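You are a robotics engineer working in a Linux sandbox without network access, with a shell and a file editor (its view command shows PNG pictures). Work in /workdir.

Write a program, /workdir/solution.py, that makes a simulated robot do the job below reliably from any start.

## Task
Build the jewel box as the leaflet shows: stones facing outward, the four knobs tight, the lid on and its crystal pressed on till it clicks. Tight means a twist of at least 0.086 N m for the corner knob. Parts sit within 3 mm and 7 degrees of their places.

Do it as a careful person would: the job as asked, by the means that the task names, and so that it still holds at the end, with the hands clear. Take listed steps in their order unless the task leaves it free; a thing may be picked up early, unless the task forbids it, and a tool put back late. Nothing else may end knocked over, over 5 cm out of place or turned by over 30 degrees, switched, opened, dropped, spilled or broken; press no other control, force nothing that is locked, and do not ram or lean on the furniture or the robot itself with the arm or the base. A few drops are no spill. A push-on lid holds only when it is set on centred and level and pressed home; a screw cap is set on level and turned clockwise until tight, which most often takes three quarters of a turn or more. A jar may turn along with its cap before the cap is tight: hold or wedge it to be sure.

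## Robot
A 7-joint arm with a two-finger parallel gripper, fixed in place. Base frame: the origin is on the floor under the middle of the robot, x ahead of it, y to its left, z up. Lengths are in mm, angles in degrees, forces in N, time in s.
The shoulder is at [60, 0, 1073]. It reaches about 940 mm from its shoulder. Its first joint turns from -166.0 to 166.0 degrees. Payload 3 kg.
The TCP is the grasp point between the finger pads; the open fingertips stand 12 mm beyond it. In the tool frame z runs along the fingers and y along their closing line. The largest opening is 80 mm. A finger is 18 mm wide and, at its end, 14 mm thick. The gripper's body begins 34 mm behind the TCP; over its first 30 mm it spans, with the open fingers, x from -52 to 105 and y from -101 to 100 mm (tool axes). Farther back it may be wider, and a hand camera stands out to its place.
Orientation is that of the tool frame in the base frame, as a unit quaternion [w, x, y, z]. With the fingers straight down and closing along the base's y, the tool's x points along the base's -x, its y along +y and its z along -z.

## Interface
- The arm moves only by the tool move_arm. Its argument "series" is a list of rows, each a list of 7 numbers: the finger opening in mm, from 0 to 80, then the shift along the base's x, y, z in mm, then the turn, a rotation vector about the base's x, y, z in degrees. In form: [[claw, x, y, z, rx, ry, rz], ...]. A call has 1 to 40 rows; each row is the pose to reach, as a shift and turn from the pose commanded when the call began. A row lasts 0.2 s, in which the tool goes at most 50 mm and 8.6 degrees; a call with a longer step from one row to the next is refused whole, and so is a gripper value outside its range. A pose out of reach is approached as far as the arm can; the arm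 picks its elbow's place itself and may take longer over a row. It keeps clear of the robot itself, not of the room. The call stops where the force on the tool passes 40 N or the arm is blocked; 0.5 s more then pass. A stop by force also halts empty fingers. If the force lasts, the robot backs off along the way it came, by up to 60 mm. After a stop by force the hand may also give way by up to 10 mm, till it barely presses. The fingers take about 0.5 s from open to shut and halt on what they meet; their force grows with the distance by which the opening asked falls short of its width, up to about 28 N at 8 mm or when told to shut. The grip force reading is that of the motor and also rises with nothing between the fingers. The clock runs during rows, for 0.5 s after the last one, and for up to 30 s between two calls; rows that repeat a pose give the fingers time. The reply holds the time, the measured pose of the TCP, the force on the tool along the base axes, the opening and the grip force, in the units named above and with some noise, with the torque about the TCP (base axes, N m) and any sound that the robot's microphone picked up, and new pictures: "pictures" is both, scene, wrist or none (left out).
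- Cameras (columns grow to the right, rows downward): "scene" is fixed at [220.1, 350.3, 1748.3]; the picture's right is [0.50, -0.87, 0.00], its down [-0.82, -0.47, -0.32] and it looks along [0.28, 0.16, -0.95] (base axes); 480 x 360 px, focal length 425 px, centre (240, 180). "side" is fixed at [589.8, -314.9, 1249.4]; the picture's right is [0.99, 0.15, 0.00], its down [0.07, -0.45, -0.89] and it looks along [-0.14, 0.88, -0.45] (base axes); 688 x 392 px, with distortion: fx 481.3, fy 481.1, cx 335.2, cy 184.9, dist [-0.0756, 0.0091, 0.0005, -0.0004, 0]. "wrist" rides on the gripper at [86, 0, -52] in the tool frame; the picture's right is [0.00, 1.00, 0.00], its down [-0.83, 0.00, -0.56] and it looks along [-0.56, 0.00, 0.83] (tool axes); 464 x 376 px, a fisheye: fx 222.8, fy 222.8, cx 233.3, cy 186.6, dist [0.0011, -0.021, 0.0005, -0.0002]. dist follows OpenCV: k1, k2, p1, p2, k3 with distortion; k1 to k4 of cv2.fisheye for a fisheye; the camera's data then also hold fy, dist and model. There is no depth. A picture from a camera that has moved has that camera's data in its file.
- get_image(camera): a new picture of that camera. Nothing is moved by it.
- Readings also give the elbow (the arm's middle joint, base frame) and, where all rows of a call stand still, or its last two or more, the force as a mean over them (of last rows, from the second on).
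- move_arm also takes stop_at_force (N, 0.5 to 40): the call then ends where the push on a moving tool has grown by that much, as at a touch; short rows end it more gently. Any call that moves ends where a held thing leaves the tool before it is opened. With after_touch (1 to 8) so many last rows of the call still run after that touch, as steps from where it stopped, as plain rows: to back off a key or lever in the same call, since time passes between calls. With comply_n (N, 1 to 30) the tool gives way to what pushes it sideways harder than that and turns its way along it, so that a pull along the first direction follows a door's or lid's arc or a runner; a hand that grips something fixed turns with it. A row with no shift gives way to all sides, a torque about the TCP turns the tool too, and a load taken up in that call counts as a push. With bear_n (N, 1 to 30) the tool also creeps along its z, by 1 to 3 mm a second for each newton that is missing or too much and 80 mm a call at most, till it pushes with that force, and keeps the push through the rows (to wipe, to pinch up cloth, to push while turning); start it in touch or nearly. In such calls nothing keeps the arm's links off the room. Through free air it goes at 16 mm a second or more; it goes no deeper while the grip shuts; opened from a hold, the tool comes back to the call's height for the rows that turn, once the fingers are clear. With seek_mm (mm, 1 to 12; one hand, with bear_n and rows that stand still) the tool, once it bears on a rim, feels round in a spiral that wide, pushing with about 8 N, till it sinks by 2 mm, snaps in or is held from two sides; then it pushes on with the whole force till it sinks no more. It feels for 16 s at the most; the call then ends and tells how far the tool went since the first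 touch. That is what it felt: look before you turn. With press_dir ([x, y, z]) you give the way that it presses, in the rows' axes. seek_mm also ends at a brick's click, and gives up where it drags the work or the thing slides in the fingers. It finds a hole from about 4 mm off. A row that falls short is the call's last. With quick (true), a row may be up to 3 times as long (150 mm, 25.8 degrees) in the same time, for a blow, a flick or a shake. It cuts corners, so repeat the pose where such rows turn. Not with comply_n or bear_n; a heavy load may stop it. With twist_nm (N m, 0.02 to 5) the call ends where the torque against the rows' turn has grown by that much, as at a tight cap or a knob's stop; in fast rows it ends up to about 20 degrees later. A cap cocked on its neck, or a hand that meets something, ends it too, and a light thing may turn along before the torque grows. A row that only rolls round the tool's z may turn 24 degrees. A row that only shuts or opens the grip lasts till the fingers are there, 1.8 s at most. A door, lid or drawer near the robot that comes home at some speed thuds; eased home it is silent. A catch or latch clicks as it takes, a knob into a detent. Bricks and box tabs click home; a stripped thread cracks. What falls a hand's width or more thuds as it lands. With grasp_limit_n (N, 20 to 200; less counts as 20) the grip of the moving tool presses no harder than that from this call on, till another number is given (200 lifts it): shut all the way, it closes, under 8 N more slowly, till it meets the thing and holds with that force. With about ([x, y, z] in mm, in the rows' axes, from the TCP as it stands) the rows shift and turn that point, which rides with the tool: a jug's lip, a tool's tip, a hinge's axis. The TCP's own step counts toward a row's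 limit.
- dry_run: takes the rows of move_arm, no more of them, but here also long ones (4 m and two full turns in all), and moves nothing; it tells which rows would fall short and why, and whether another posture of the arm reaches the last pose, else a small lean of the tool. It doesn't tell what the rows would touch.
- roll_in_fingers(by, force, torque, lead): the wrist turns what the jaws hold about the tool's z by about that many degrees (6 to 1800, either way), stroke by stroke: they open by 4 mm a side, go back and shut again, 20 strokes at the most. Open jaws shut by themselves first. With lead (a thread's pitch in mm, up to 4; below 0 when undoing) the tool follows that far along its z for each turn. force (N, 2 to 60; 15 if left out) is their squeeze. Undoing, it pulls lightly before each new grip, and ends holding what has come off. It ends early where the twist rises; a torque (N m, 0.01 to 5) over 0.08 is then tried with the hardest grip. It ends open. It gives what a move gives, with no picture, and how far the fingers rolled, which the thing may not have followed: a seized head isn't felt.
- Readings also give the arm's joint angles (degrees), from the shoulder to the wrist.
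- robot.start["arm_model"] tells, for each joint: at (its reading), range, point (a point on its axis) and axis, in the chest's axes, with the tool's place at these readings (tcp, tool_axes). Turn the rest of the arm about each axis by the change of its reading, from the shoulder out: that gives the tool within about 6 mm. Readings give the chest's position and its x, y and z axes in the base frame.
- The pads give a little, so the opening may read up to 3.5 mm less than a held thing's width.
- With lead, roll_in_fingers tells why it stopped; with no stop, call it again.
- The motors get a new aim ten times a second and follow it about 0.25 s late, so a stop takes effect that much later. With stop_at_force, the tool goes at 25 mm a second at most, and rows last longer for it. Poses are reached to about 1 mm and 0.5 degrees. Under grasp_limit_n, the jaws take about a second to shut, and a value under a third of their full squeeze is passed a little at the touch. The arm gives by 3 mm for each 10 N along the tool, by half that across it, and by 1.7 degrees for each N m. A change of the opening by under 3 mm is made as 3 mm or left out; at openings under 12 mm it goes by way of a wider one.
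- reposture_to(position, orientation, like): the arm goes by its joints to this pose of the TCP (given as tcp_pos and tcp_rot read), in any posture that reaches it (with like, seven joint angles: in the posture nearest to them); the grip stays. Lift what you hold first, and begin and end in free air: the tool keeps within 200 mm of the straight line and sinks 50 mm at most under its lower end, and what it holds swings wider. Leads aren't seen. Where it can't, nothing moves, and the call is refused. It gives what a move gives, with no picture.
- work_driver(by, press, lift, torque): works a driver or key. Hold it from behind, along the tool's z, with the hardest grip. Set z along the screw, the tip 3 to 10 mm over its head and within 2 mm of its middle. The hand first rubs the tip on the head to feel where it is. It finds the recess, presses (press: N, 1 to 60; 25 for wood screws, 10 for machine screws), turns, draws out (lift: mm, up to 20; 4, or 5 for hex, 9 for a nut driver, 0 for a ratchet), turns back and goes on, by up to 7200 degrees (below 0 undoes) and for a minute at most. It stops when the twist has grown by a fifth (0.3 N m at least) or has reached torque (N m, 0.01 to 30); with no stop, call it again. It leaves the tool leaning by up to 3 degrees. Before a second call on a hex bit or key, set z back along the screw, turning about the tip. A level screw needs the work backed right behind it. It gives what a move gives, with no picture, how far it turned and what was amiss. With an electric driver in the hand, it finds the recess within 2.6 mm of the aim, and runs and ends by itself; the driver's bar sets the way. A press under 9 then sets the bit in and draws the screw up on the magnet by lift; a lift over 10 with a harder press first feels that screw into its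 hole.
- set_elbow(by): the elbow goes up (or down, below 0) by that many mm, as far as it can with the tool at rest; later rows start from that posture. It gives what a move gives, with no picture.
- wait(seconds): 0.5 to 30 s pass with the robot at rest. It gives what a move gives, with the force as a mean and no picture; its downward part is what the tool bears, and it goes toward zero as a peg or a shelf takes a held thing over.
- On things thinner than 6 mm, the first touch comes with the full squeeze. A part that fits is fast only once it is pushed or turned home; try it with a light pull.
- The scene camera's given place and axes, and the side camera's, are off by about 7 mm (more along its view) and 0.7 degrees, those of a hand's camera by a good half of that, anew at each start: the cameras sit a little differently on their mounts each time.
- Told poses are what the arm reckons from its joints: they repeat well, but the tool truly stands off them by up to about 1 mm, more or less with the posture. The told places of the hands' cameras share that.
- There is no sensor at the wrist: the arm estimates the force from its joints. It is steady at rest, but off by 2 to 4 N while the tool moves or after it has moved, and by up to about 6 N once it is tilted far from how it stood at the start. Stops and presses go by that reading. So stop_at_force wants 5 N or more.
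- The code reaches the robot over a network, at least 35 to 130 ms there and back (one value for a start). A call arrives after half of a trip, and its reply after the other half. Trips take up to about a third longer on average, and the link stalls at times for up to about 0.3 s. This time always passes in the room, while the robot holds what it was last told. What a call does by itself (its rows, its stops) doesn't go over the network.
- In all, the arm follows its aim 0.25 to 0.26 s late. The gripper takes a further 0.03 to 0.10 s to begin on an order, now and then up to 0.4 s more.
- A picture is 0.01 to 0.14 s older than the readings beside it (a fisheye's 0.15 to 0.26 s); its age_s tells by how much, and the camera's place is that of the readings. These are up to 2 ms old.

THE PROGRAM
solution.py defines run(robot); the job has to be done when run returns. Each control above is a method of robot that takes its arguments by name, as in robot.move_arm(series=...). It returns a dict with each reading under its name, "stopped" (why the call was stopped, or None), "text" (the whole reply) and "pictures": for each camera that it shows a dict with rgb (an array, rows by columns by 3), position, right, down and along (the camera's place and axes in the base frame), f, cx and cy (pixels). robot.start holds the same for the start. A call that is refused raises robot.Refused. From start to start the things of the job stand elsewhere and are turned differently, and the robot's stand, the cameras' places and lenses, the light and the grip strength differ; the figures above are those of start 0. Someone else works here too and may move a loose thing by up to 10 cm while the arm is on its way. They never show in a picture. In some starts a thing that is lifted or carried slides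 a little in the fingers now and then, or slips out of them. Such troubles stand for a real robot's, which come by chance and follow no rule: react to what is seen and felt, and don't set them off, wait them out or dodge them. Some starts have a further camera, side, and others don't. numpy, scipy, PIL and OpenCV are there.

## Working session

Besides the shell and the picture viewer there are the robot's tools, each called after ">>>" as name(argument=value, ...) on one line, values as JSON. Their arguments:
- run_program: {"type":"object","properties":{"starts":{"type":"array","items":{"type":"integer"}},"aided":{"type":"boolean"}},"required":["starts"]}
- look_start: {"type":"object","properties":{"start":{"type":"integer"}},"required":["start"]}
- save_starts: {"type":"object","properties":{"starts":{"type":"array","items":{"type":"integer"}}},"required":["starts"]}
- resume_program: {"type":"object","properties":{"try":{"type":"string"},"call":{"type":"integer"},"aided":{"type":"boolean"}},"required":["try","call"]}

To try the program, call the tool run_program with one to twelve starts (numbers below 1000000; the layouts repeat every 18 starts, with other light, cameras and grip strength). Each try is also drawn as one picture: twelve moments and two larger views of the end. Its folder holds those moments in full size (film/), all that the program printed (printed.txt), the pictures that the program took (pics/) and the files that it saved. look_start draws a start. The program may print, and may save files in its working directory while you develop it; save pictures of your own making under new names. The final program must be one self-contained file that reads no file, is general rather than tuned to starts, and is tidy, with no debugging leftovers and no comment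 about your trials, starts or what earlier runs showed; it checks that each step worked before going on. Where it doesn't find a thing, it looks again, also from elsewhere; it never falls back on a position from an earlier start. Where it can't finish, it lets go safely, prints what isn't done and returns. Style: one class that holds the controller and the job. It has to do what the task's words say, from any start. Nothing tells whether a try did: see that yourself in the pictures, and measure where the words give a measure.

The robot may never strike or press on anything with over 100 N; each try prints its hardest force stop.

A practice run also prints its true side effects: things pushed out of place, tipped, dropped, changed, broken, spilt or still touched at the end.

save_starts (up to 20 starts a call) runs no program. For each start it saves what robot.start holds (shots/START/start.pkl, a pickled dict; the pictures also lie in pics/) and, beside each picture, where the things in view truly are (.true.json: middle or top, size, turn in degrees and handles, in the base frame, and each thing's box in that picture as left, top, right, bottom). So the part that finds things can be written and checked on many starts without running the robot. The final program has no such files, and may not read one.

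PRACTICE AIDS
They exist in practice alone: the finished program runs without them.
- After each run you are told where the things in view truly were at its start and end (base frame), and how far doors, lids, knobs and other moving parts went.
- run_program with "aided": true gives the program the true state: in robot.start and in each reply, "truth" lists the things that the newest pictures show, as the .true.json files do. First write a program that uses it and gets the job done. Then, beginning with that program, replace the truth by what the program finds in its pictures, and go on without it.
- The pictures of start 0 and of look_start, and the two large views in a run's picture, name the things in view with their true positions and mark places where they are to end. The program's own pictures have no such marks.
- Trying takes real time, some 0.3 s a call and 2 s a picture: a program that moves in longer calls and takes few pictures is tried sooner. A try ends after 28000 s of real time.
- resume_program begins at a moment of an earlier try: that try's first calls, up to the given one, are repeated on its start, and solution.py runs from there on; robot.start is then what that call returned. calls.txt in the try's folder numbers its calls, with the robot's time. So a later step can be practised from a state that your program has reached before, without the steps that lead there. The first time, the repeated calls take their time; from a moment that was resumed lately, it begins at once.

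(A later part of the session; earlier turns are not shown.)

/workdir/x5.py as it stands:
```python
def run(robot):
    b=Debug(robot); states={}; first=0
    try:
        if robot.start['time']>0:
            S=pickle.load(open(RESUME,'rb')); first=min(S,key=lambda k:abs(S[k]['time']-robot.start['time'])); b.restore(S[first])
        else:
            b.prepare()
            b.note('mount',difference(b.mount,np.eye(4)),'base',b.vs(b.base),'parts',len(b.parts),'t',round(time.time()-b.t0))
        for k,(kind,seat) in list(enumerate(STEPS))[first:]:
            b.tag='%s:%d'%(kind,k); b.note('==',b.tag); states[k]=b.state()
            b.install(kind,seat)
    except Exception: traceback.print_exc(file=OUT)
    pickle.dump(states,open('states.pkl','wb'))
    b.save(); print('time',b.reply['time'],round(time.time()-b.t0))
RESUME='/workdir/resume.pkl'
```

>>> run_program(starts=[3,0], aided=true)

```text
start 3: the program ran to its end; ended at 908 s after 287 calls; force stops 0; side effects: none; picture: runs/012_start3/film.png
truly, at the start (base frame, mm): marble base middle [496.0, 458.0, 791.0], turned -44.0 degrees; corner post middle [656.0, 170.0, 776.0], turned 41.0 degrees; corner post middle [618.0, 501.0, 768.0], turned 18.0 degrees; corner post middle [598.0, 252.0, 776.0], turned 53.0 degrees; corner post middle [326.0, 399.0, 776.0], turned 37.0 degrees; long panel middle [259.0, 450.0, 776.0], turned -44.0 degrees; short panel middle [224.0, 608.0, 776.0], turned -44.0 degrees; long panel middle [321.0, 515.0, 776.0], turned -44.0 degrees; short panel middle [286.0, 673.0, 776.0], turned -44.0 degrees; long divider middle [384.0, 580.0, 770.0], turned -44.0 degrees; short divider middle [161.0, 543.0, 770.0], turned -44.0 degrees; jewel box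 lid middle [388.0, 293.0, 762.0], turned 96.0 degrees; top frame middle [703.0, 259.0, 763.0], turned -44.0 degrees; corner knob middle [565.0, 511.0, 750.0], turned 135.0 degrees; corner knob middle [646.0, 131.0, 758.0], turned -38.0 degrees; corner knob middle [535.0, 245.0, 758.0], turned 151.0 degrees
truly, at the end (base frame, mm): marble base middle [497.0, 459.0, 791.0], turned -44.0 degrees; corner post middle [508.0, 391.0, 793.0], turned 45.0 degrees; corner post middle [565.0, 449.0, 793.0], turned 136.0 degrees; corner post middle [428.0, 469.0, 793.0], turned -44.0 degrees; corner post middle [486.0, 527.0, 793.0], turned -135.0 degrees; long panel middle [526.0, 488.0, 793.0], turned 135.0 degrees; short panel middle [457.0, 498.0, 793.0], turned -135.0 degrees; long panel middle [468.0, 430.0, 793.0], turned -45.0 degrees; short panel middle [536.0, 419.0, 793.0], turned 45.0 degrees; long divider middle [498.0, 458.0, 787.0], turned -44.0 degrees; short divider middle [498.0, 459.0, 787.0], turned -134.0 degrees; jewel box lid middle [388.0, 293.0, 762.0], turned 96.0 degrees; top frame middle [496.0, 460.0, 824.0], turned -44.0 degrees; corner knob middle [565.0, 511.0, 750.0], turned 135.0 degrees; corner knob middle [428.0, 469.0, 839.0], turned -62.0 degrees; corner knob middle [565.0, 449.0, 839.0], turned 24.0 degrees
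time 907.5 941

start 0: the program ran to its end; ended at 1251 s after 399 calls; force stops 0; side effects: none; picture: runs/012_start0/film.png
truly, at the start (base frame, mm): marble base middle [531.0, 544.0, 791.0], turned -145.0 degrees; corner post middle [613.0, 471.0, 776.0], turned 47.0 degrees; corner post middle [562.0, 353.0, 776.0], turned 106.0 degrees; corner post middle [476.0, 423.0, 776.0], turned -133.0 degrees; corner post middle [742.0, 240.0, 750.0], turned 171.0 degrees; long panel middle [282.0, 572.0, 776.0], turned -44.0 degrees; short panel middle [248.0, 731.0, 776.0], turned -44.0 degrees; long panel middle [345.0, 637.0, 776.0], turned -44.0 degrees; short panel middle [311.0, 796.0, 776.0], turned -44.0 degrees; long divider middle [408.0, 701.0, 770.0], turned -44.0 degrees; short divider middle [186.0, 667.0, 770.0], turned -44.0 degrees; jewel box lid middle [373.0, 446.0, 762.0], turned -64.0 degrees; top frame middle [726.0, 378.0, 763.0], turned -44.0 degrees; corner knob middle [634.0, 318.0, 758.0], turned 12.0 degrees; corner knob middle [677.0, 291.0, 758.0], turned -36.0 degrees; corner knob middle [462.0, 290.0, 750.0], turned 106.0 degrees
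truly, at the end (base frame, mm): marble base middle [531.0, 543.0, 791.0], turned -145.0 degrees; corner post middle [554.0, 609.0, 793.0], turned -145.0 degrees; corner post middle [509.0, 477.0, 793.0], turned 35.0 degrees; corner post middle [462.0, 545.0, 793.0], turned -53.0 degrees; corner post middle [601.0, 541.0, 793.0], turned 124.0 degrees; long panel middle [508.0, 577.0, 793.0], turned -145.0 degrees; short panel middle [486.0, 511.0, 793.0], turned -56.0 degrees; long panel middle [555.0, 509.0, 793.0], turned 34.0 degrees; short panel middle [577.0, 575.0, 793.0], turned 125.0 degrees; long divider middle [531.0, 543.0, 787.0], turned -146.0 degrees; short divider middle [531.0, 543.0, 787.0], turned -56.0 degrees; jewel box lid middle [533.0, 543.0, 836.0], turned 35.0 degrees; top frame middle [532.0, 543.0, 824.0], turned -145.0 degrees; corner knob middle [462.0, 545.0, 839.0], turned 124.0 degrees; corner knob middle [509.0, 477.0, 839.0], turned -51.0 degrees; corner knob middle [601.0, 541.0, 839.0], turned -177.0 degrees
time 1250.8 1303
```

```bash
cd /workdir && sed -n '/knob:11/,$p' runs/012_start3/out.txt | cut -c1-1000; grep -E "grip|regrasp|Setback|Error" runs/012_start3/out.txt | head -11 | cut -c1-100;  echo; grep -vE " (base|pre|plan|verify) " runs/012_start0/out.txt | cut -c1-200
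```

```text
 572 == knob:11 
 583 plan 2.73 
 590 pre 0.83 [-0.2 -0.1  0.2] 
 600 grip 0.00 0.72 0.72  TRUE [-0.3  0.5  0.6] yaw -150.9 tilt 0/0
 600 base 0.20 [ 0.6  0.4 -0.1] 
 603 lower 6.06 [0.4 0.2 0.2] [ 0.9 -0.5  0. ]  TRUE [0.9 0.2 0.4] yaw -151.2 tilt 0/0
 670 roll 3.37 time: 670.1 | tcp_pos: [565.2, 448.7, 844.9] | tcp_rot: [-0.005, 0.638, 0.77, 0.0] | wrist_force: [0.8, 0.5, -1.0] | mean force: [0.95, 0.56, -0.91] | ft_torque: [-0.18, 0.06, 0.3] | opening: 28.7 | finger_force: 0.1 | joint angles: [54.2, 39.5, -14.4, 97.1, 13.7, 45.2, 112.6] | elbow: [229.9, 201.0, 1265.9] | chest position: [-0.1, -0.1, 1072.8] | chest axes: [[1.0, 0.0, 0.0], [0.0, 1.0, 0.0], [0.0, 0.0, 1.0]] | fingers rolled: 1160.0 | strokes: 7 
 684 base 0.48 [ 0.6 -0.3 -0.3] 
 684 verify 0.62 0.65 [-0.8 -0.4  0.8 -0.6  0.9  0.8] 
 684 == knob:12 
 696 plan 3.95 
 701 pre 0.82 [ 0.1  0.4 -0.2] 
 710 grip 0.00 0.76 0.76  TRUE tilt 0 z 884.8
 710 base 0.40 [-0.3 -0.5 -0.4] 
 714 lower 5.90 [-0.3  0.1  0.3] [1.1 0.6 0.9]  TRUE tilt 0 z 842.2
 772 roll 2.60 time: 772.3 | tcp_pos: [485.6, 526.7, 844.0] | tcp_rot: [-0.003, 0.612, 0.791, 0.002] | wrist_force: [1.2, 0.5, -0.9] | mean force: [1.01, 0.48, -0.66] | ft_torque: [-0.12, 0.04, 0.14] | opening: 28.7 | finger_force: 0.1 | joint angles: [62.8, 39.5, -13.3, 97.1, 12.5, 44.6, 118.9] | elbow: [197.0, 225.0, 1266.1] | chest position: [-0.1, -0.1, 1072.8] | chest axes: [[1.0, 0.0, 0.0], [0.0, 1.0, 0.0], [0.0, 0.0, 1.0]] | fingers rolled: 1110.0 | strokes: 7 
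 784 base 0.49 [0.3 0.7 0.3] 
 784 verify 0.51 0.70 [-0.   0.1  4.1  0.4 -0.4 -0.5] 
 784 == knob:13 
 796 plan 2.71 
 805 pre 0.84 [-0.2 -0.  -0.1] 
 814 grip 0.00 0.81 0.81  TRUE [-0.1  0.6  0.8] yaw 37.4 tilt 0/0
 814 base 0.60 [0.1 0.5 0. ] 
 818 lower 6.20 [0.1 0.1 0.1] [0.4 0.4 1. ]  TRUE [0.9 0.7 0.6] yaw 41.4 tilt 0/0
 877 roll 4.40 time: 877.0 | tcp_pos: [427.5, 468.8, 844.9] | tcp_rot: [-0.004, 0.647, 0.763, 0.003] | wrist_force: [0.4, 0.5, 0.6] | mean force: [0.44, 0.35, 0.64] | ft_torque: [-0.21, -0.09, 0.08] | opening: 28.7 | finger_force: 0.2 | joint angles: [76.0, 29.7, -24.2, 117.0, 20.5, 37.0, 118.6] | elbow: [147.0, 207.2, 1309.9] | chest position: [-0.1, -0.1, 1072.8] | chest axes: [[1.0, 0.0, 0.0], [0.0, 1.0, 0.0], [0.0, 0.0, 1.0]] | fingers rolled: 1010.0 | strokes: 7 
 890 base 0.56 [-0.3 -0.1  0.1] 
 890 verify 0.65 0.81 [-0.7 -0.1  3.9  0.1  0.2  0.6] 
 890 == knob:14 
 901 plan inf 
 901 regrasp 9.66 0.00 0 
 908 pre 0.00 [0. 0. 0.] 
Traceback (most recent call last):
  File "solution.py", line 1428, in run
    b.install(kind,seat)
    ~~~~~~~~~^^^^^^^^^^^
  File "solution.py", line 1371, in install
    self.regrasp(part)
    ~~~~~~~~~~~~^^^^^^
  File "solution.py", line 1312, in regrasp
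    self.pick(part, plan[0])
    ~~~~~~~~~^^^^^^^^^^^^^^^
  File "solution.py", line 1283, in pick
    raise Setback(f"the {part.kind} is no longer where it was seen")
<run_path>.Setback: the knob is no longer where it was seen
  97 grip 0.00 0.86 0.86  TRUE [-0.8  0.7 -0.5] yaw 0.5 tilt 0/0
 142 grip 0.00 0.85 0.85  TRUE [-0.5  1.1  0.4] yaw -0.2 tilt 0/0
 190 grip 0.00 0.85 0.85  TRUE [ 0.1 -0.5 -0.7] yaw -0.1 tilt 0/0
 240 grip 0.00 0.83 0.83  TRUE [ 0.4  0.2 -0.2] yaw 0.6 tilt 0/0
 282 grip 13.00 0.63 0.63  TRUE [ 0.6 -0.2  0.3] yaw -0.3 tilt 0/0
 327 grip 5.00 0.67 0.68  TRUE [-1.  -0.1 -1. ] yaw -0.0 tilt 0/0
 376 grip 1.00 0.72 0.72  TRUE [0.3 0.9 0.2] yaw -0.1 tilt 1/1
 420 grip 19.00 0.74 0.78  TRUE [ 0.2  0.3 -0.5] yaw -0.1 tilt 0/0
 464 grip 3.00 0.96 0.96  TRUE [ 0.3  0.1 -0.2] yaw -0.0 tilt 0/0
 510 grip 17.00 0.91 0.98  TRUE [-0.6  0.5 -0.6] yaw 0.1 tilt 0/0
 556 grip 0.00 0.91 0.91  TRUE [ 0.2  0.4 -0.6] yaw 0.1 tilt 0/0

  50 == post:0 
 103 grip 1.00 0.86 0.86  TRUE [-0.5  0.2 -0.2] yaw -0.2 tilt 0/0
 110 lower 0.74 [-0.4 -0.2 -0.2] [-0.1  0.4  0.9]  TRUE [0.4 0.2 0.1] yaw -0.2 tilt 0/0
 122 == post:1 
 154 grip 1.00 0.93 0.94  TRUE [-0.2  1.4  0.3] yaw 0.1 tilt 0/0
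 161 lower 0.58 [ 0.4  0.5 -0.1] [-1.   0.1  1.8]  TRUE [ 0.5  0.8 -0.1] yaw 0.6 tilt 0/0
 172 == post:2 
 198 grip 1.00 0.84 0.84  TRUE [ 0.6  0.9 -0.3] yaw 0.0 tilt 0/0
 206 lower 0.57 [ 0.  -0.2  0.2] [-0.8  0.   2.3]  TRUE [ 0.6  0.7 -0.2] yaw 0.0 tilt 0/0
 216 == post:3 
 227 regrasp 2.41 90.00 90.00 
 290 grip 0.00 0.86 0.86  TRUE [1.  0.1 0.1] yaw -0.4 tilt 0/0
 297 lower 1.03 [-0.1 -0.3  0.2] [-0.1  0.7  2.1]  TRUE [1.  0.  0.3] yaw 0.1 tilt 0/0
 309 == long panel:4 
 334 grip 21.00 0.63 0.74  TRUE [ 0.3  0.5 -0.1] yaw -0.1 tilt 0/0
 341 lower 0.75 [ 0.7 -0.1 -0.1] [-1.2  0.4  2.6]  TRUE [ 0.9  0.8 -0.5] yaw -0.2 tilt 0/0
 352 == long panel:5 
 385 grip 21.00 0.61 0.70  TRUE [ 0.4 -0.  -0.1] yaw 0.3 tilt 0/0
 392 lower 0.46 [-0.3  0.5  0. ] [-2.4  0.5  2.4]  TRUE [ 0.8  0.7 -0.7] yaw 0.3 tilt 0/0
 401 == short panel:6 
 433 grip 21.00 0.61 0.73  TRUE [ 1.7 -0.8 -3.9] yaw -0.1 tilt 0/0
 440 lower -2.81 [0.1 0.4 0.1] [-1.4 -0.3  5.2]  TRUE [ 1.3 -0.2 -4. ] yaw 0.4 tilt 0/0
 452 == short panel:7 
 477 grip 21.00 0.64 0.73  TRUE [-0.   0.4  0.2] yaw -0.0 tilt 0/0
 484 lower 0.73 [ 0.8  0.5 -0.3] [-1.2  0.9  1.9]  TRUE [ 0.9  0.9 -0.5] yaw -0.0 tilt 0/0
 495 == long divider:8 
 529 grip 21.00 0.93 0.98  TRUE [ 1.1  0.9 -0.9] yaw 0.2 tilt 0/1
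 536 lower 0.21 [ 0.7  0.5 -0.1] [ 2.2 -0.3  7.6]  TRUE [ 0.8  1.1 -0.5] yaw -0.3 tilt 0/0
 546 == short divider:9 
 574 grip 18.00 0.90 0.92  TRUE [ 0.8  0.5 -0.2] yaw 0.1 tilt 0/0
 581 lower 0.43 [ 0.7  0.7 -0.3] [-0.7  0.3  1.3]  TRUE [ 0.8  0.3 -0.3] yaw -0.0 tilt 0/0
 591 == frame:10 
 617 grip 0.00 0.95 0.95  TRUE [ 0.5 -0.  -0.4] yaw 0.0 tilt 0/0
 622 lower 0.30 [ 0.7 -0.1 -0.2] [-0.2  0.8  2.4]  TRUE [ 0.4  0.6 -0.4] yaw -0.6 tilt 0/0
 632 == knob:11 
 644 regrasp 4.37 0.00 0 
 700 grip 0.00 0.82 0.82  TRUE tilt 0 z 871.9
 704 lower 5.68 [0.6 0.2 0. ] [-1.   0.5  2.1]  TRUE tilt 0 z 842.0
 764 roll 1.78 time: 764.1 | tcp_pos: [553.7, 610.3, 843.7] | tcp_rot: [-0.001, 0.426, 0.905, 0.002] | wrist_force: [-0.9, -0.5, 2.0] | mean force: [-0.75, -0.55, 1.99] | ft_torque: [-0.01, -0.01, -0.
 776 == knob:12 
 803 grip 0.00 0.79 0.79  TRUE [ 0.7 -0.1  1.1] yaw -12.1 tilt 0/0
 807 lower 6.02 [-0.3 -0.2  0. ] [-1.1  0.   2.2]  TRUE [-0.3  0.7  0.3] yaw -13.1 tilt 0/0
 865 roll 1.53 time: 865.3 | tcp_pos: [462.0, 546.0, 842.5] | tcp_rot: [-0.005, 0.578, 0.816, 0.002] | wrist_force: [-1.1, 0.7, -0.3] | mean force: [-1.09, 0.82, -0.16] | ft_torque: [-0.09, 0.09, -0.1
 878 == knob:13 
 907 grip 1.00 0.80 0.81  TRUE [0.5 1.2 0.4] yaw 39.1 tilt 0/0
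 911 lower 6.28 [ 0.4 -0.2  0.2] [-1.1 -0.4  1.8]  TRUE [0.8 1.  0.5] yaw 40.1 tilt 0/0
 971 roll 2.08 time: 970.8 | tcp_pos: [509.3, 478.6, 843.5] | tcp_rot: [-0.001, 0.679, 0.734, 0.004] | wrist_force: [0.2, 1.7, 0.6] | mean force: [-0.05, 1.27, 0.62] | ft_torque: [-0.12, 0.12, -0.35] 
 985 == knob:14 
 996 regrasp 14.72 180.00 -76.00 
1034 regrasp 15.03 90.00 -67.00 
1087 grip 1.00 0.81 0.81  TRUE [-0.5  0.5  0. ] yaw 163.1 tilt 0/1
1091 lower 5.76 [0.1 0.1 0.1] [1.  0.9 1.2]  TRUE [0.2 0.4 0. ] yaw 157.0 tilt 0/0
1151 roll 1.16 time: 1150.6 | tcp_pos: [601.1, 541.4, 842.6] | tcp_rot: [-0.002, 0.577, 0.817, -0.003] | wrist_force: [-0.1, 0.9, -0.2] | mean force: [-0.24, 0.88, 0.05] | ft_torque: [-0.07, 0.07, -0.
1163 == lid:15 
1191 grip 0.00 0.69 0.69  TRUE [0.2 0.9 0.4] yaw -1.0 tilt 0/0
1196 lower 0.01 [0.6 0.6 0.1] [-1.5 -2.3  5.2]  TRUE [0.1 0.7 0.3] yaw -0.2 tilt 0/0
1206 == crystal:16 
1233 grip 0.00 0.78 0.78  TRUE tilt 0 z 888.8
1236 lower 0.59 [ 0.1 -0.1 -0.1] [-1.4  0.8  1.5]  TRUE tilt 0 z 854.6
1239 press -0.51 time: 1238.7 | tcp_pos: [532.6, 543.1, 857.8] | tcp_rot: [0.003, -0.638, 0.77, 0.002] | wrist_force: [-7.4, -5.4, 28.2] | mean force: [-6.49, -4.75, 23.33] | ft_torque: [0.02, 0.03, -
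```

```bash
cd /workdir
grep -E " roll | press " runs/012_start0/out.txt | sed 's/time:.*chest axes[^|]*|//' | cut -c1-400; grep -A3 " press " runs/012_start0/out.txt | tail -2|cut -c1-200; ls runs/012_start0 runs/012_start0/film | head -30; stat -c '%y %n' runs/012_start*/out.txt runs/012_start*/film.png solution.py; grep -E "verify" runs/012_start0/out.txt | tail -6
```

```text
 764 roll 1.78  fingers rolled: 1120.0 | strokes: 7 
 865 roll 1.53  fingers rolled: 1050.0 | strokes: 7 
 971 roll 2.08  fingers rolled: 1080.0 | strokes: 7 
1151 roll 1.16  fingers rolled: 1140.0 | strokes: 7 
1239 press -0.51  heard: snap 
1251 base 0.64 [-0.   0.6  0.1] 
1251 verify 0.83 0.84 [ 0.9  0.  -0.1 -0.5  0.4 -0.3] 
runs/012_start0:
calls.txt
film
film.png
log.pkl
out.txt
pics
printed.txt
solution.py
states.pkl

runs/012_start0/film:
00_0s.png
01_39s.png
02_88s.png
03_134s.png
04_192s.png
05_269s.png
06_381s.png
07_522s.png
08_764s.png
09_911s.png
10_1078s.png
11_1251s.png
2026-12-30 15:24:08.858227065 +0000 runs/012_start0/out.txt
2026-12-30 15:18:07.238213848 +0000 runs/012_start3/out.txt
1970-01-01 00:00:00.000000000 +0000 runs/012_start0/film.png
1970-01-01 00:00:00.000000000 +0000 runs/012_start3/film.png
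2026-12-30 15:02:14.535332473 +0000 solution.py
 776 verify 0.56 0.72 [ 0.  -0.2  4.3  0.2  0.3  0.8] 
 878 verify 0.63 0.78 [-0.5  0.6  3.4 -0.5  0.  -0.5] 
 985 verify 0.62 0.74 [-0.6  0.2  3.8  0.2 -0.5  0.3] 
1163 verify 0.59 0.63 [-0.8 -0.1  3.8 -0.2  1.3 -0.3] 
1206 verify 0.77 0.76 [ 0.5  0.  -0.2 -0.1 -0.7  0.8] 
1251 verify 0.83 0.84 [ 0.9  0.  -0.1 -0.5  0.4 -0.3] 
```

View /workdir/runs/012_start0/film.png

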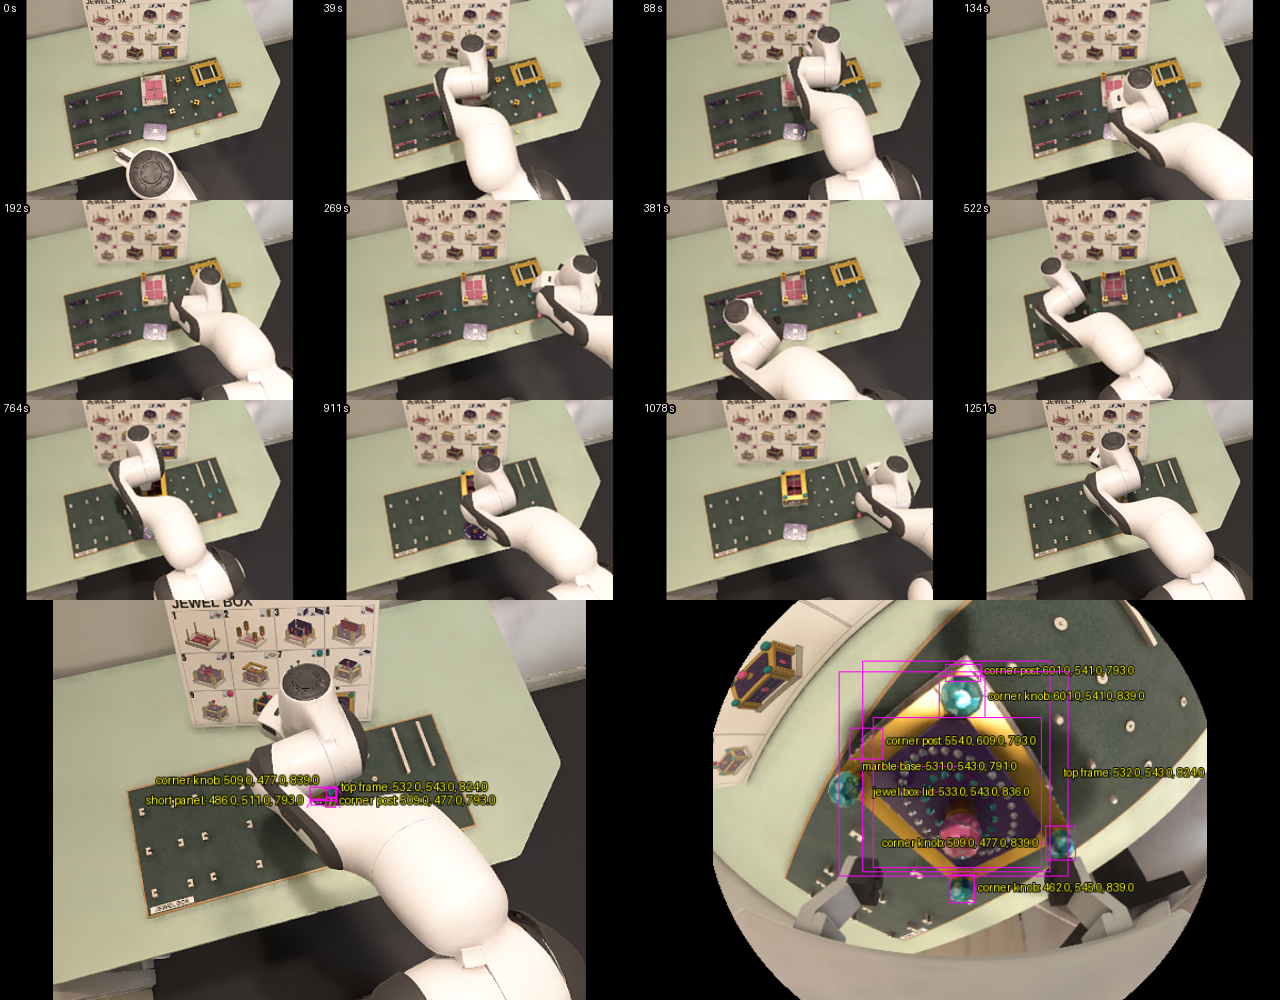

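```bash
cd /workdir && ls && wc -l src/*.py dbg.py x5.py dev.py && cat mk.sh
```

```text
__pycache__
dbg.py
dev.py
e1.py
e2.py
e3.py
e4.py
lst.py
m0.pkl
m0z.pkl
mk.sh
mont.py
pics
runs
shots
solution.py
src
start0
t1.py
t2.py
t3.py
t4.py
t5.py
t6.py
t7.py
t8.py
t9.py
v
x2.py
x3.py
x4.py
x5.py
xlib.py
   95 src/a_geom.py
  205 src/b_shapes.py
  219 src/c_vision.py
  243 src/c_with_search.py
  106 src/d_arm.py
  511 src/e_job.py
   38 dbg.py
   15 x5.py
   74 dev.py
 1506 total
#!/bin/sh
cat /workdir/src/*.py /workdir/dbg.py /workdir/$1 > /workdir/solution.py && python -m py_compile /workdir/solution.py
```

```bash
cd /workdir && cat src/a_geom.py src/b_shapes.py
```

```text
"""Builds the jewel box: posts, panels, dividers, frame, knobs, lid and crystal, in the leaflet's order.

Lengths are in mm and angles in degrees. A pose is a 4 x 4 matrix. Every part has a shape whose origin is the
middle of its foot; parts are found by colour and then measured by fitting that shape to the wrist pictures.
"""
import functools
import itertools
from types import SimpleNamespace as Record

import cv2
import numpy as np
from scipy import ndimage
from scipy.spatial import ConvexHull, cKDTree
from scipy.spatial.transform import Rotation

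X, Y, Z = np.eye(3)


# ---------------------------------------------------------------- poses

def unit(v):
    v = np.asarray(v, float)
    return v / np.maximum(np.linalg.norm(v, axis=-1, keepdims=True), 1e-9)


def pose(position=(0, 0, 0), axes=None):
    T = np.eye(4)
    T[:3, 3] = position
    if axes is not None:
        T[:3, :3] = axes
    return T


def shift(x=0.0, y=0.0, z=0.0):
    return pose((x, y, z))


def turn(axis, degrees):
    return pose(axes=Rotation.from_rotvec(np.asarray(axis, float) * degrees, degrees=True).as_matrix())


def inverse(T):
    return pose(-T[:3, :3].T @ T[:3, 3], T[:3, :3].T)


def apply(T, points):
    return np.asarray(points, float) @ T[:3, :3].T + T[:3, 3]


def rotvec(T):
    return Rotation.from_matrix(T[:3, :3]).as_rotvec(degrees=True)


def nudged(T, step):
    """The pose shifted by step[:3] and turned about its own origin by step[3:], both in the outer axes."""
    return pose(T[:3, 3] + step[:3], turn(step[3:], 1)[:3, :3] @ T[:3, :3])


def difference(T, U):
    """The step for which nudged(U, step) is T."""
    return np.r_[T[:3, 3] - U[:3, 3], rotvec(T @ inverse(U))]


def distance(T, U):
    return float(np.linalg.norm(T[:3, 3] - U[:3, 3]))


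def angle_between(a, b):
    return float(np.degrees(np.arccos(np.clip(unit(a) @ unit(b), -1, 1))))


def bearing(v):
    return float(np.degrees(np.arctan2(v[1], v[0])))


def wrap(degrees, period=360):
    return (degrees + period / 2) % period - period / 2


def flat(x, y, z, yaw):
    return shift(x, y, z) @ turn(Z, yaw)


def aligned(T, axis, direction):
    """The pose after the least turn about its origin that lays its own axis along the direction."""
    now = T[:3, :3] @ axis
    pivot = np.cross(now, direction)
    if np.linalg.norm(pivot) < 1e-6:
        pivot = np.cross(now, [0.3, 0.5, 0.8])
    return nudged(T, np.r_[0, 0, 0, unit(pivot) * angle_between(now, direction)])


def tool_pose(position, heading, pitch=0.0):
    """Fingers down and the camera looking toward the heading; a positive pitch lifts the camera."""
    return shift(*position) @ turn(Z, heading) @ turn(Y, pitch + 180)


# ---------------------------------------------------------------- shapes

def spaced(start, end, step):
    return np.linspace(start, end, 2 + int(np.linalg.norm(end - start) / step))


def lattice(*values):
    return np.stack(np.meshgrid(*values, indexing="ij"), -1).reshape(-1, len(values)).astype(float)


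def corners(x, y, z):
    """Corners of a box; each argument is a (low, high) range or a width about zero."""
    return lattice(*(s if isinstance(s, tuple) else (-s / 2, s / 2) for s in (x, y, z)))


def lathe(profile, sides=16, at=(0, 0)):
    angles = np.arange(sides) * 2 * np.pi / sides
    return np.array([(at[0] + r * np.cos(a), at[1] + r * np.sin(a), z) for r, z in profile for a in angles])


def rectangle(x, y, at=(0, 0)):
    return np.array([(-x, -y), (x, -y), (x, y), (-x, y)]) / 2 + at


def solid(points, colour, outlined=True):
    """A convex body with its face planes and, for each edge, the two ends and the two face normals."""
    hull = ConvexHull(points)
    edges = []
    for i, neighbours in enumerate(hull.neighbors):
        for k, j in enumerate(neighbours):
            a, b = hull.equations[i, :3], hull.equations[j, :3]
            if i < j and a @ b < 0.9999:
                edges.append([*points[np.delete(hull.simplices[i], k)], a, b])
    body = Record(points=points[hull.vertices], planes=np.unique(hull.equations.round(5), axis=0),
                  edges=np.array(edges), colour=colour, outlined=outlined)
    body.wire = np.unique(np.round([p for a, b, _, _ in edges for p in spaced(a, b, 6)], 1), axis=0)
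    inner = lattice(*(spaced(low, high, 8) for low, high in zip(points.min(0), points.max(0))))
    body.cloud = np.vstack([body.wire, inner[depth_inside(body, inner) > -0.1]])
    return body


def rim(polygon, z, up=1, hole=False):
    """Edges round a flat face at height z (up is -1 for an underside), or round a hole in it."""
    edges = []
    for a, b in zip(polygon, np.roll(polygon, -1, axis=0)):
        wall = unit([b[1] - a[1], a[0] - b[0], 0]) * (-1 if hole else 1)
        edges.append([(*a, z), (*b, z), Z * up, wall])
    return np.array(edges, float)


def shape(solids, lines=(), step=2.5):
    """Bodies, plus points along their edges and along further (edges, colour) lines, for fitting."""
    samples, colours = [], []
    for edges, colour in [(s.edges, s.colour) for s in solids if s.outlined] + list(lines):
        for a, b, n1, n2 in edges:
            count = max(1, round(np.linalg.norm(b - a) / step))
            for t in (np.arange(count) + 0.5) / count:
                samples.append([a + (b - a) * t, unit(b - a), n1, n2])
                colours.append(colour)
    samples = np.array(samples).reshape(-1, 4, 3)
    points = np.vstack([s.points for s in solids])
    low, high = points.min(0), points.max(0)
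    return Record(solids=solids, at=samples[:, 0], along=samples[:, 1], n1=samples[:, 2], n2=samples[:, 3],
                  colours=np.array(colours, int), points=points, middle=(low + high) / 2, size=high - low,
                  radius=np.linalg.norm(high - low) / 2, cloud=np.vstack([s.cloud for s in solids]))


def depth_inside(body, points):
    """How far each point lies inside a convex body; below zero outside."""
    return -(points @ body.planes[:, :3].T + body.planes[:, 3]).max(1)


def blocks(body, points, eye):
    """Which of the sight lines from the points to the eye pass through the body."""
    start = points @ body.planes[:, :3].T + body.planes[:, 3] + 0.15
    rate = (body.planes[:, :3] @ eye + body.planes[:, 3] + 0.15) - start
    rate = np.where(np.abs(rate) < 1e-9, 1e-9, rate)
    cross = -start / rate
    enter = np.where(rate < 0, cross, 0).max(1)
    leave = np.where(rate > 0, cross, 1).min(1)
    return enter < leave


GOLD, TEAL, PINK, PURPLE, WHITE, FELT = range(6)
RODS = [(56, 41), (-56, 41), (-56, -41), (56, -41)]
FLOOR, ROD_TOP, POST_HEIGHT, FRAME_HEIGHT = 16.5, 86.0, 56.0, 6.0
FRAME_TOP = FLOOR + POST_HEIGHT + FRAME_HEIGHT
MAT_SIZE, MAT_THICKNESS = np.array([727.0, 290.0]), 8.0
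RACKS = [(x, y, half) for x, half in ((-164.5, 50), (-299.5, 35)) for y in (-100, -10, 80)]


def base_shape():
    bodies = [solid(corners(142, 112, (0, FLOOR)), WHITE)]
    for x, y in RODS:
        span = [tuple(sorted(np.sign(c) * np.array([2.75, p]))) for c, p in zip((x, y), (44, 37.5))]
        bodies.append(solid(corners(*span, (FLOOR, FLOOR + 6)), PINK))
        bodies.append(solid(lathe([(2.5, FLOOR + 8), (2.5, ROD_TOP - 1), (1.5, ROD_TOP)], 8, (x, y)), GOLD))
    return shape(bodies, step=4)


def frame_shape():
    bars = [corners(132, (y - 9.75, y + 9.75), (0, FRAME_HEIGHT)) for y in (-41.25, 41.25)]
    bars += [corners((x - 9.75, x + 9.75), 102, (0, FRAME_HEIGHT)) for x in (-56.25, 56.25)]
    lines = [rim(lathe([(3.5, 0)], 8, at)[:, :2], FRAME_HEIGHT, 1, True) for at in RODS]
    for z, up in ((FRAME_HEIGHT, 1), (0, -1)):
        lines += [rim(rectangle(132, 102), z, up), rim(rectangle(93, 63), z, up, True)]
    return shape([solid(bar, GOLD, False) for bar in bars], [(line, GOLD) for line in lines], 3.5)


def post_shape():
    """The grooves are in the faces toward +x and +y."""
    ends = [(rim(rectangle(8.8, 8.8), z, up, True), GOLD) for z, up in ((POST_HEIGHT, 1), (0, -1))]
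    return shape([solid(corners(20, 20, (0, POST_HEIGHT)), GOLD)], ends, 2)


def plate_shape(length, thickness, height, colour):
    """A panel or divider; a panel's stones face toward -y."""
    points = np.vstack([corners(length, thickness, (2.5, height)), corners(length - 4, 2, (0, 1))])
    return shape([solid(points, colour)])


def gem_shape(profile, colour):
    """A knob or the crystal: a faceted barrel on a gold collar."""
    radius, collar = profile[0]
    return shape([solid(lathe(profile, 12), colour), solid(lathe([(radius, 0), (radius, collar)], 12), GOLD)], step=2)


def lid_shape(low=4.0, high=8.0, boss=21.0, cut=4.0, radius=8.8):
    plate = np.vstack([corners(100, 70 - 2 * cut, (low, high)), corners(100 - 2 * cut, 70, (low, high))])
    return shape([solid(plate, PURPLE), solid(corners(90, 60, (0, low)), PURPLE, False),
                  solid(lathe([(radius, high), (radius, boss)]), GOLD), solid(lathe([(2, boss), (2, 28)], 8), GOLD)])


def mat_shape():
    """The kit's mat, from the middle of its top, with its racks, pegs and bars."""
    fittings = [lathe([(3.5, 0), (3.5, 12)], 6, (121, y)) for y in (80, 19, -42, -103)]
    for at in [(181, y) for y in (80, 19, -42, -103)] + [(271, -72)]:
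        fittings.append(lathe([(6, 0), (6, 3), (1.5, 9)], 6, at))
    fittings += [corners((x - 4, x + 4), (10, 129), (0, 12)) for x in (259, 319)]
    for x, y, half in RACKS:
        fittings += [corners((x + end - 7, x + end + 7), (y - 9, y + 9), (0, 13)) for end in (-half, half)]
    bodies = [solid(corners(*MAT_SIZE, (-MAT_THICKNESS, 0)), FELT, False)]
    bodies[0].cloud = bodies[0].wire
    bodies += [solid(points, WHITE, False) for points in fittings]
    return shape(bodies, [(rim(rectangle(*(MAT_SIZE - 8)), 0), FELT)], 12)


def hand_boxes(opening):
    """The hand as (low corner, high corner) boxes in the tool's axes."""
    half = opening / 2
    finger = [((-9, half, -7), (9, half + 14, 12)), ((-11, half + 8, -20), (11, half + 20, -5)),
              ((-11, half + 10, -34), (11, half + 28, -18))]
    other = [((a[0], -b[1], a[2]), (b[0], -a[1], b[2])) for a, b in finger]
    body = [((-22, -101, -50), (22, 101, -34)), ((-32, -101, -105), (32, 101, -50)),
            ((-52, -18, -105), (-22, 18, -42)), ((-55, -55, -300), (55, 55, -100)),
            ((30, -16, -105), (85, 16, -62)), ((82, -16, -90), (109, 16, -47))]
    return np.array(finger + other + body, float)


@functools.lru_cache
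def hand_shape(opening):
    """What the wrist camera sees of the hand."""
    bodies = [corners((-22, 22), 202, (-100, -34))]
    for side in (1, -1):
        half = side * opening / 2
        bodies.append(corners(18, (half, half + side * 14), (-7, 11.5)))
        bodies.append(np.vstack([corners(19, (half + side * 9, half + side * 16), (-7, -6)),
                                 corners(22, (half + side * 14, half + side * 28), (-36, -22))]))
    return shape([solid(points, FELT, False) for points in bodies], [(rim(rectangle(1, 1), 0), FELT)])


SHAPES = {
    "mat": mat_shape(), "leaflet": shape([solid(corners(430, (-5, 320), (-10, 4)), WHITE)], step=50),
    "base": base_shape(), "frame": frame_shape(), "post": post_shape(), "lid": lid_shape(),
    "long panel": plate_shape(99, 4, 55, PURPLE), "short panel": plate_shape(69, 4, 55, PURPLE),
    "long divider": plate_shape(105, 3, 44, PINK), "short divider": plate_shape(75, 3, 44, PINK),
    "knob": gem_shape([(7.5, 3), (9.4, 5.5), (9.4, 14.5), (7.5, 18), (4, 20)], TEAL),
    "crystal": gem_shape([(8.5, 3), (11, 6.5), (11, 15), (8.5, 19), (4.5, 21.5)], PINK)}

GEMS = ("knob", "crystal")
PLATES = ("long panel", "short panel", "long divider", "short divider")


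def make_thing(kind, T):
    return Record(kind=kind, shape=SHAPES[kind], pose=T, seat=None)


def middle(thing):
    return apply(thing.pose, thing.shape.middle)


def top_of(thing):
    return apply(thing.pose, thing.shape.points)[:, 2].max()


def tilt(thing):
    return angle_between(thing.pose[:3, 2], Z)


def ground(mat, points):
    """The height of the mat or the table under each point."""
    on_mat = (np.abs(apply(inverse(mat.pose), points)[..., :2]) < MAT_SIZE / 2).all(-1)
    return mat.pose[2, 3] - MAT_THICKNESS * ~on_mat
```

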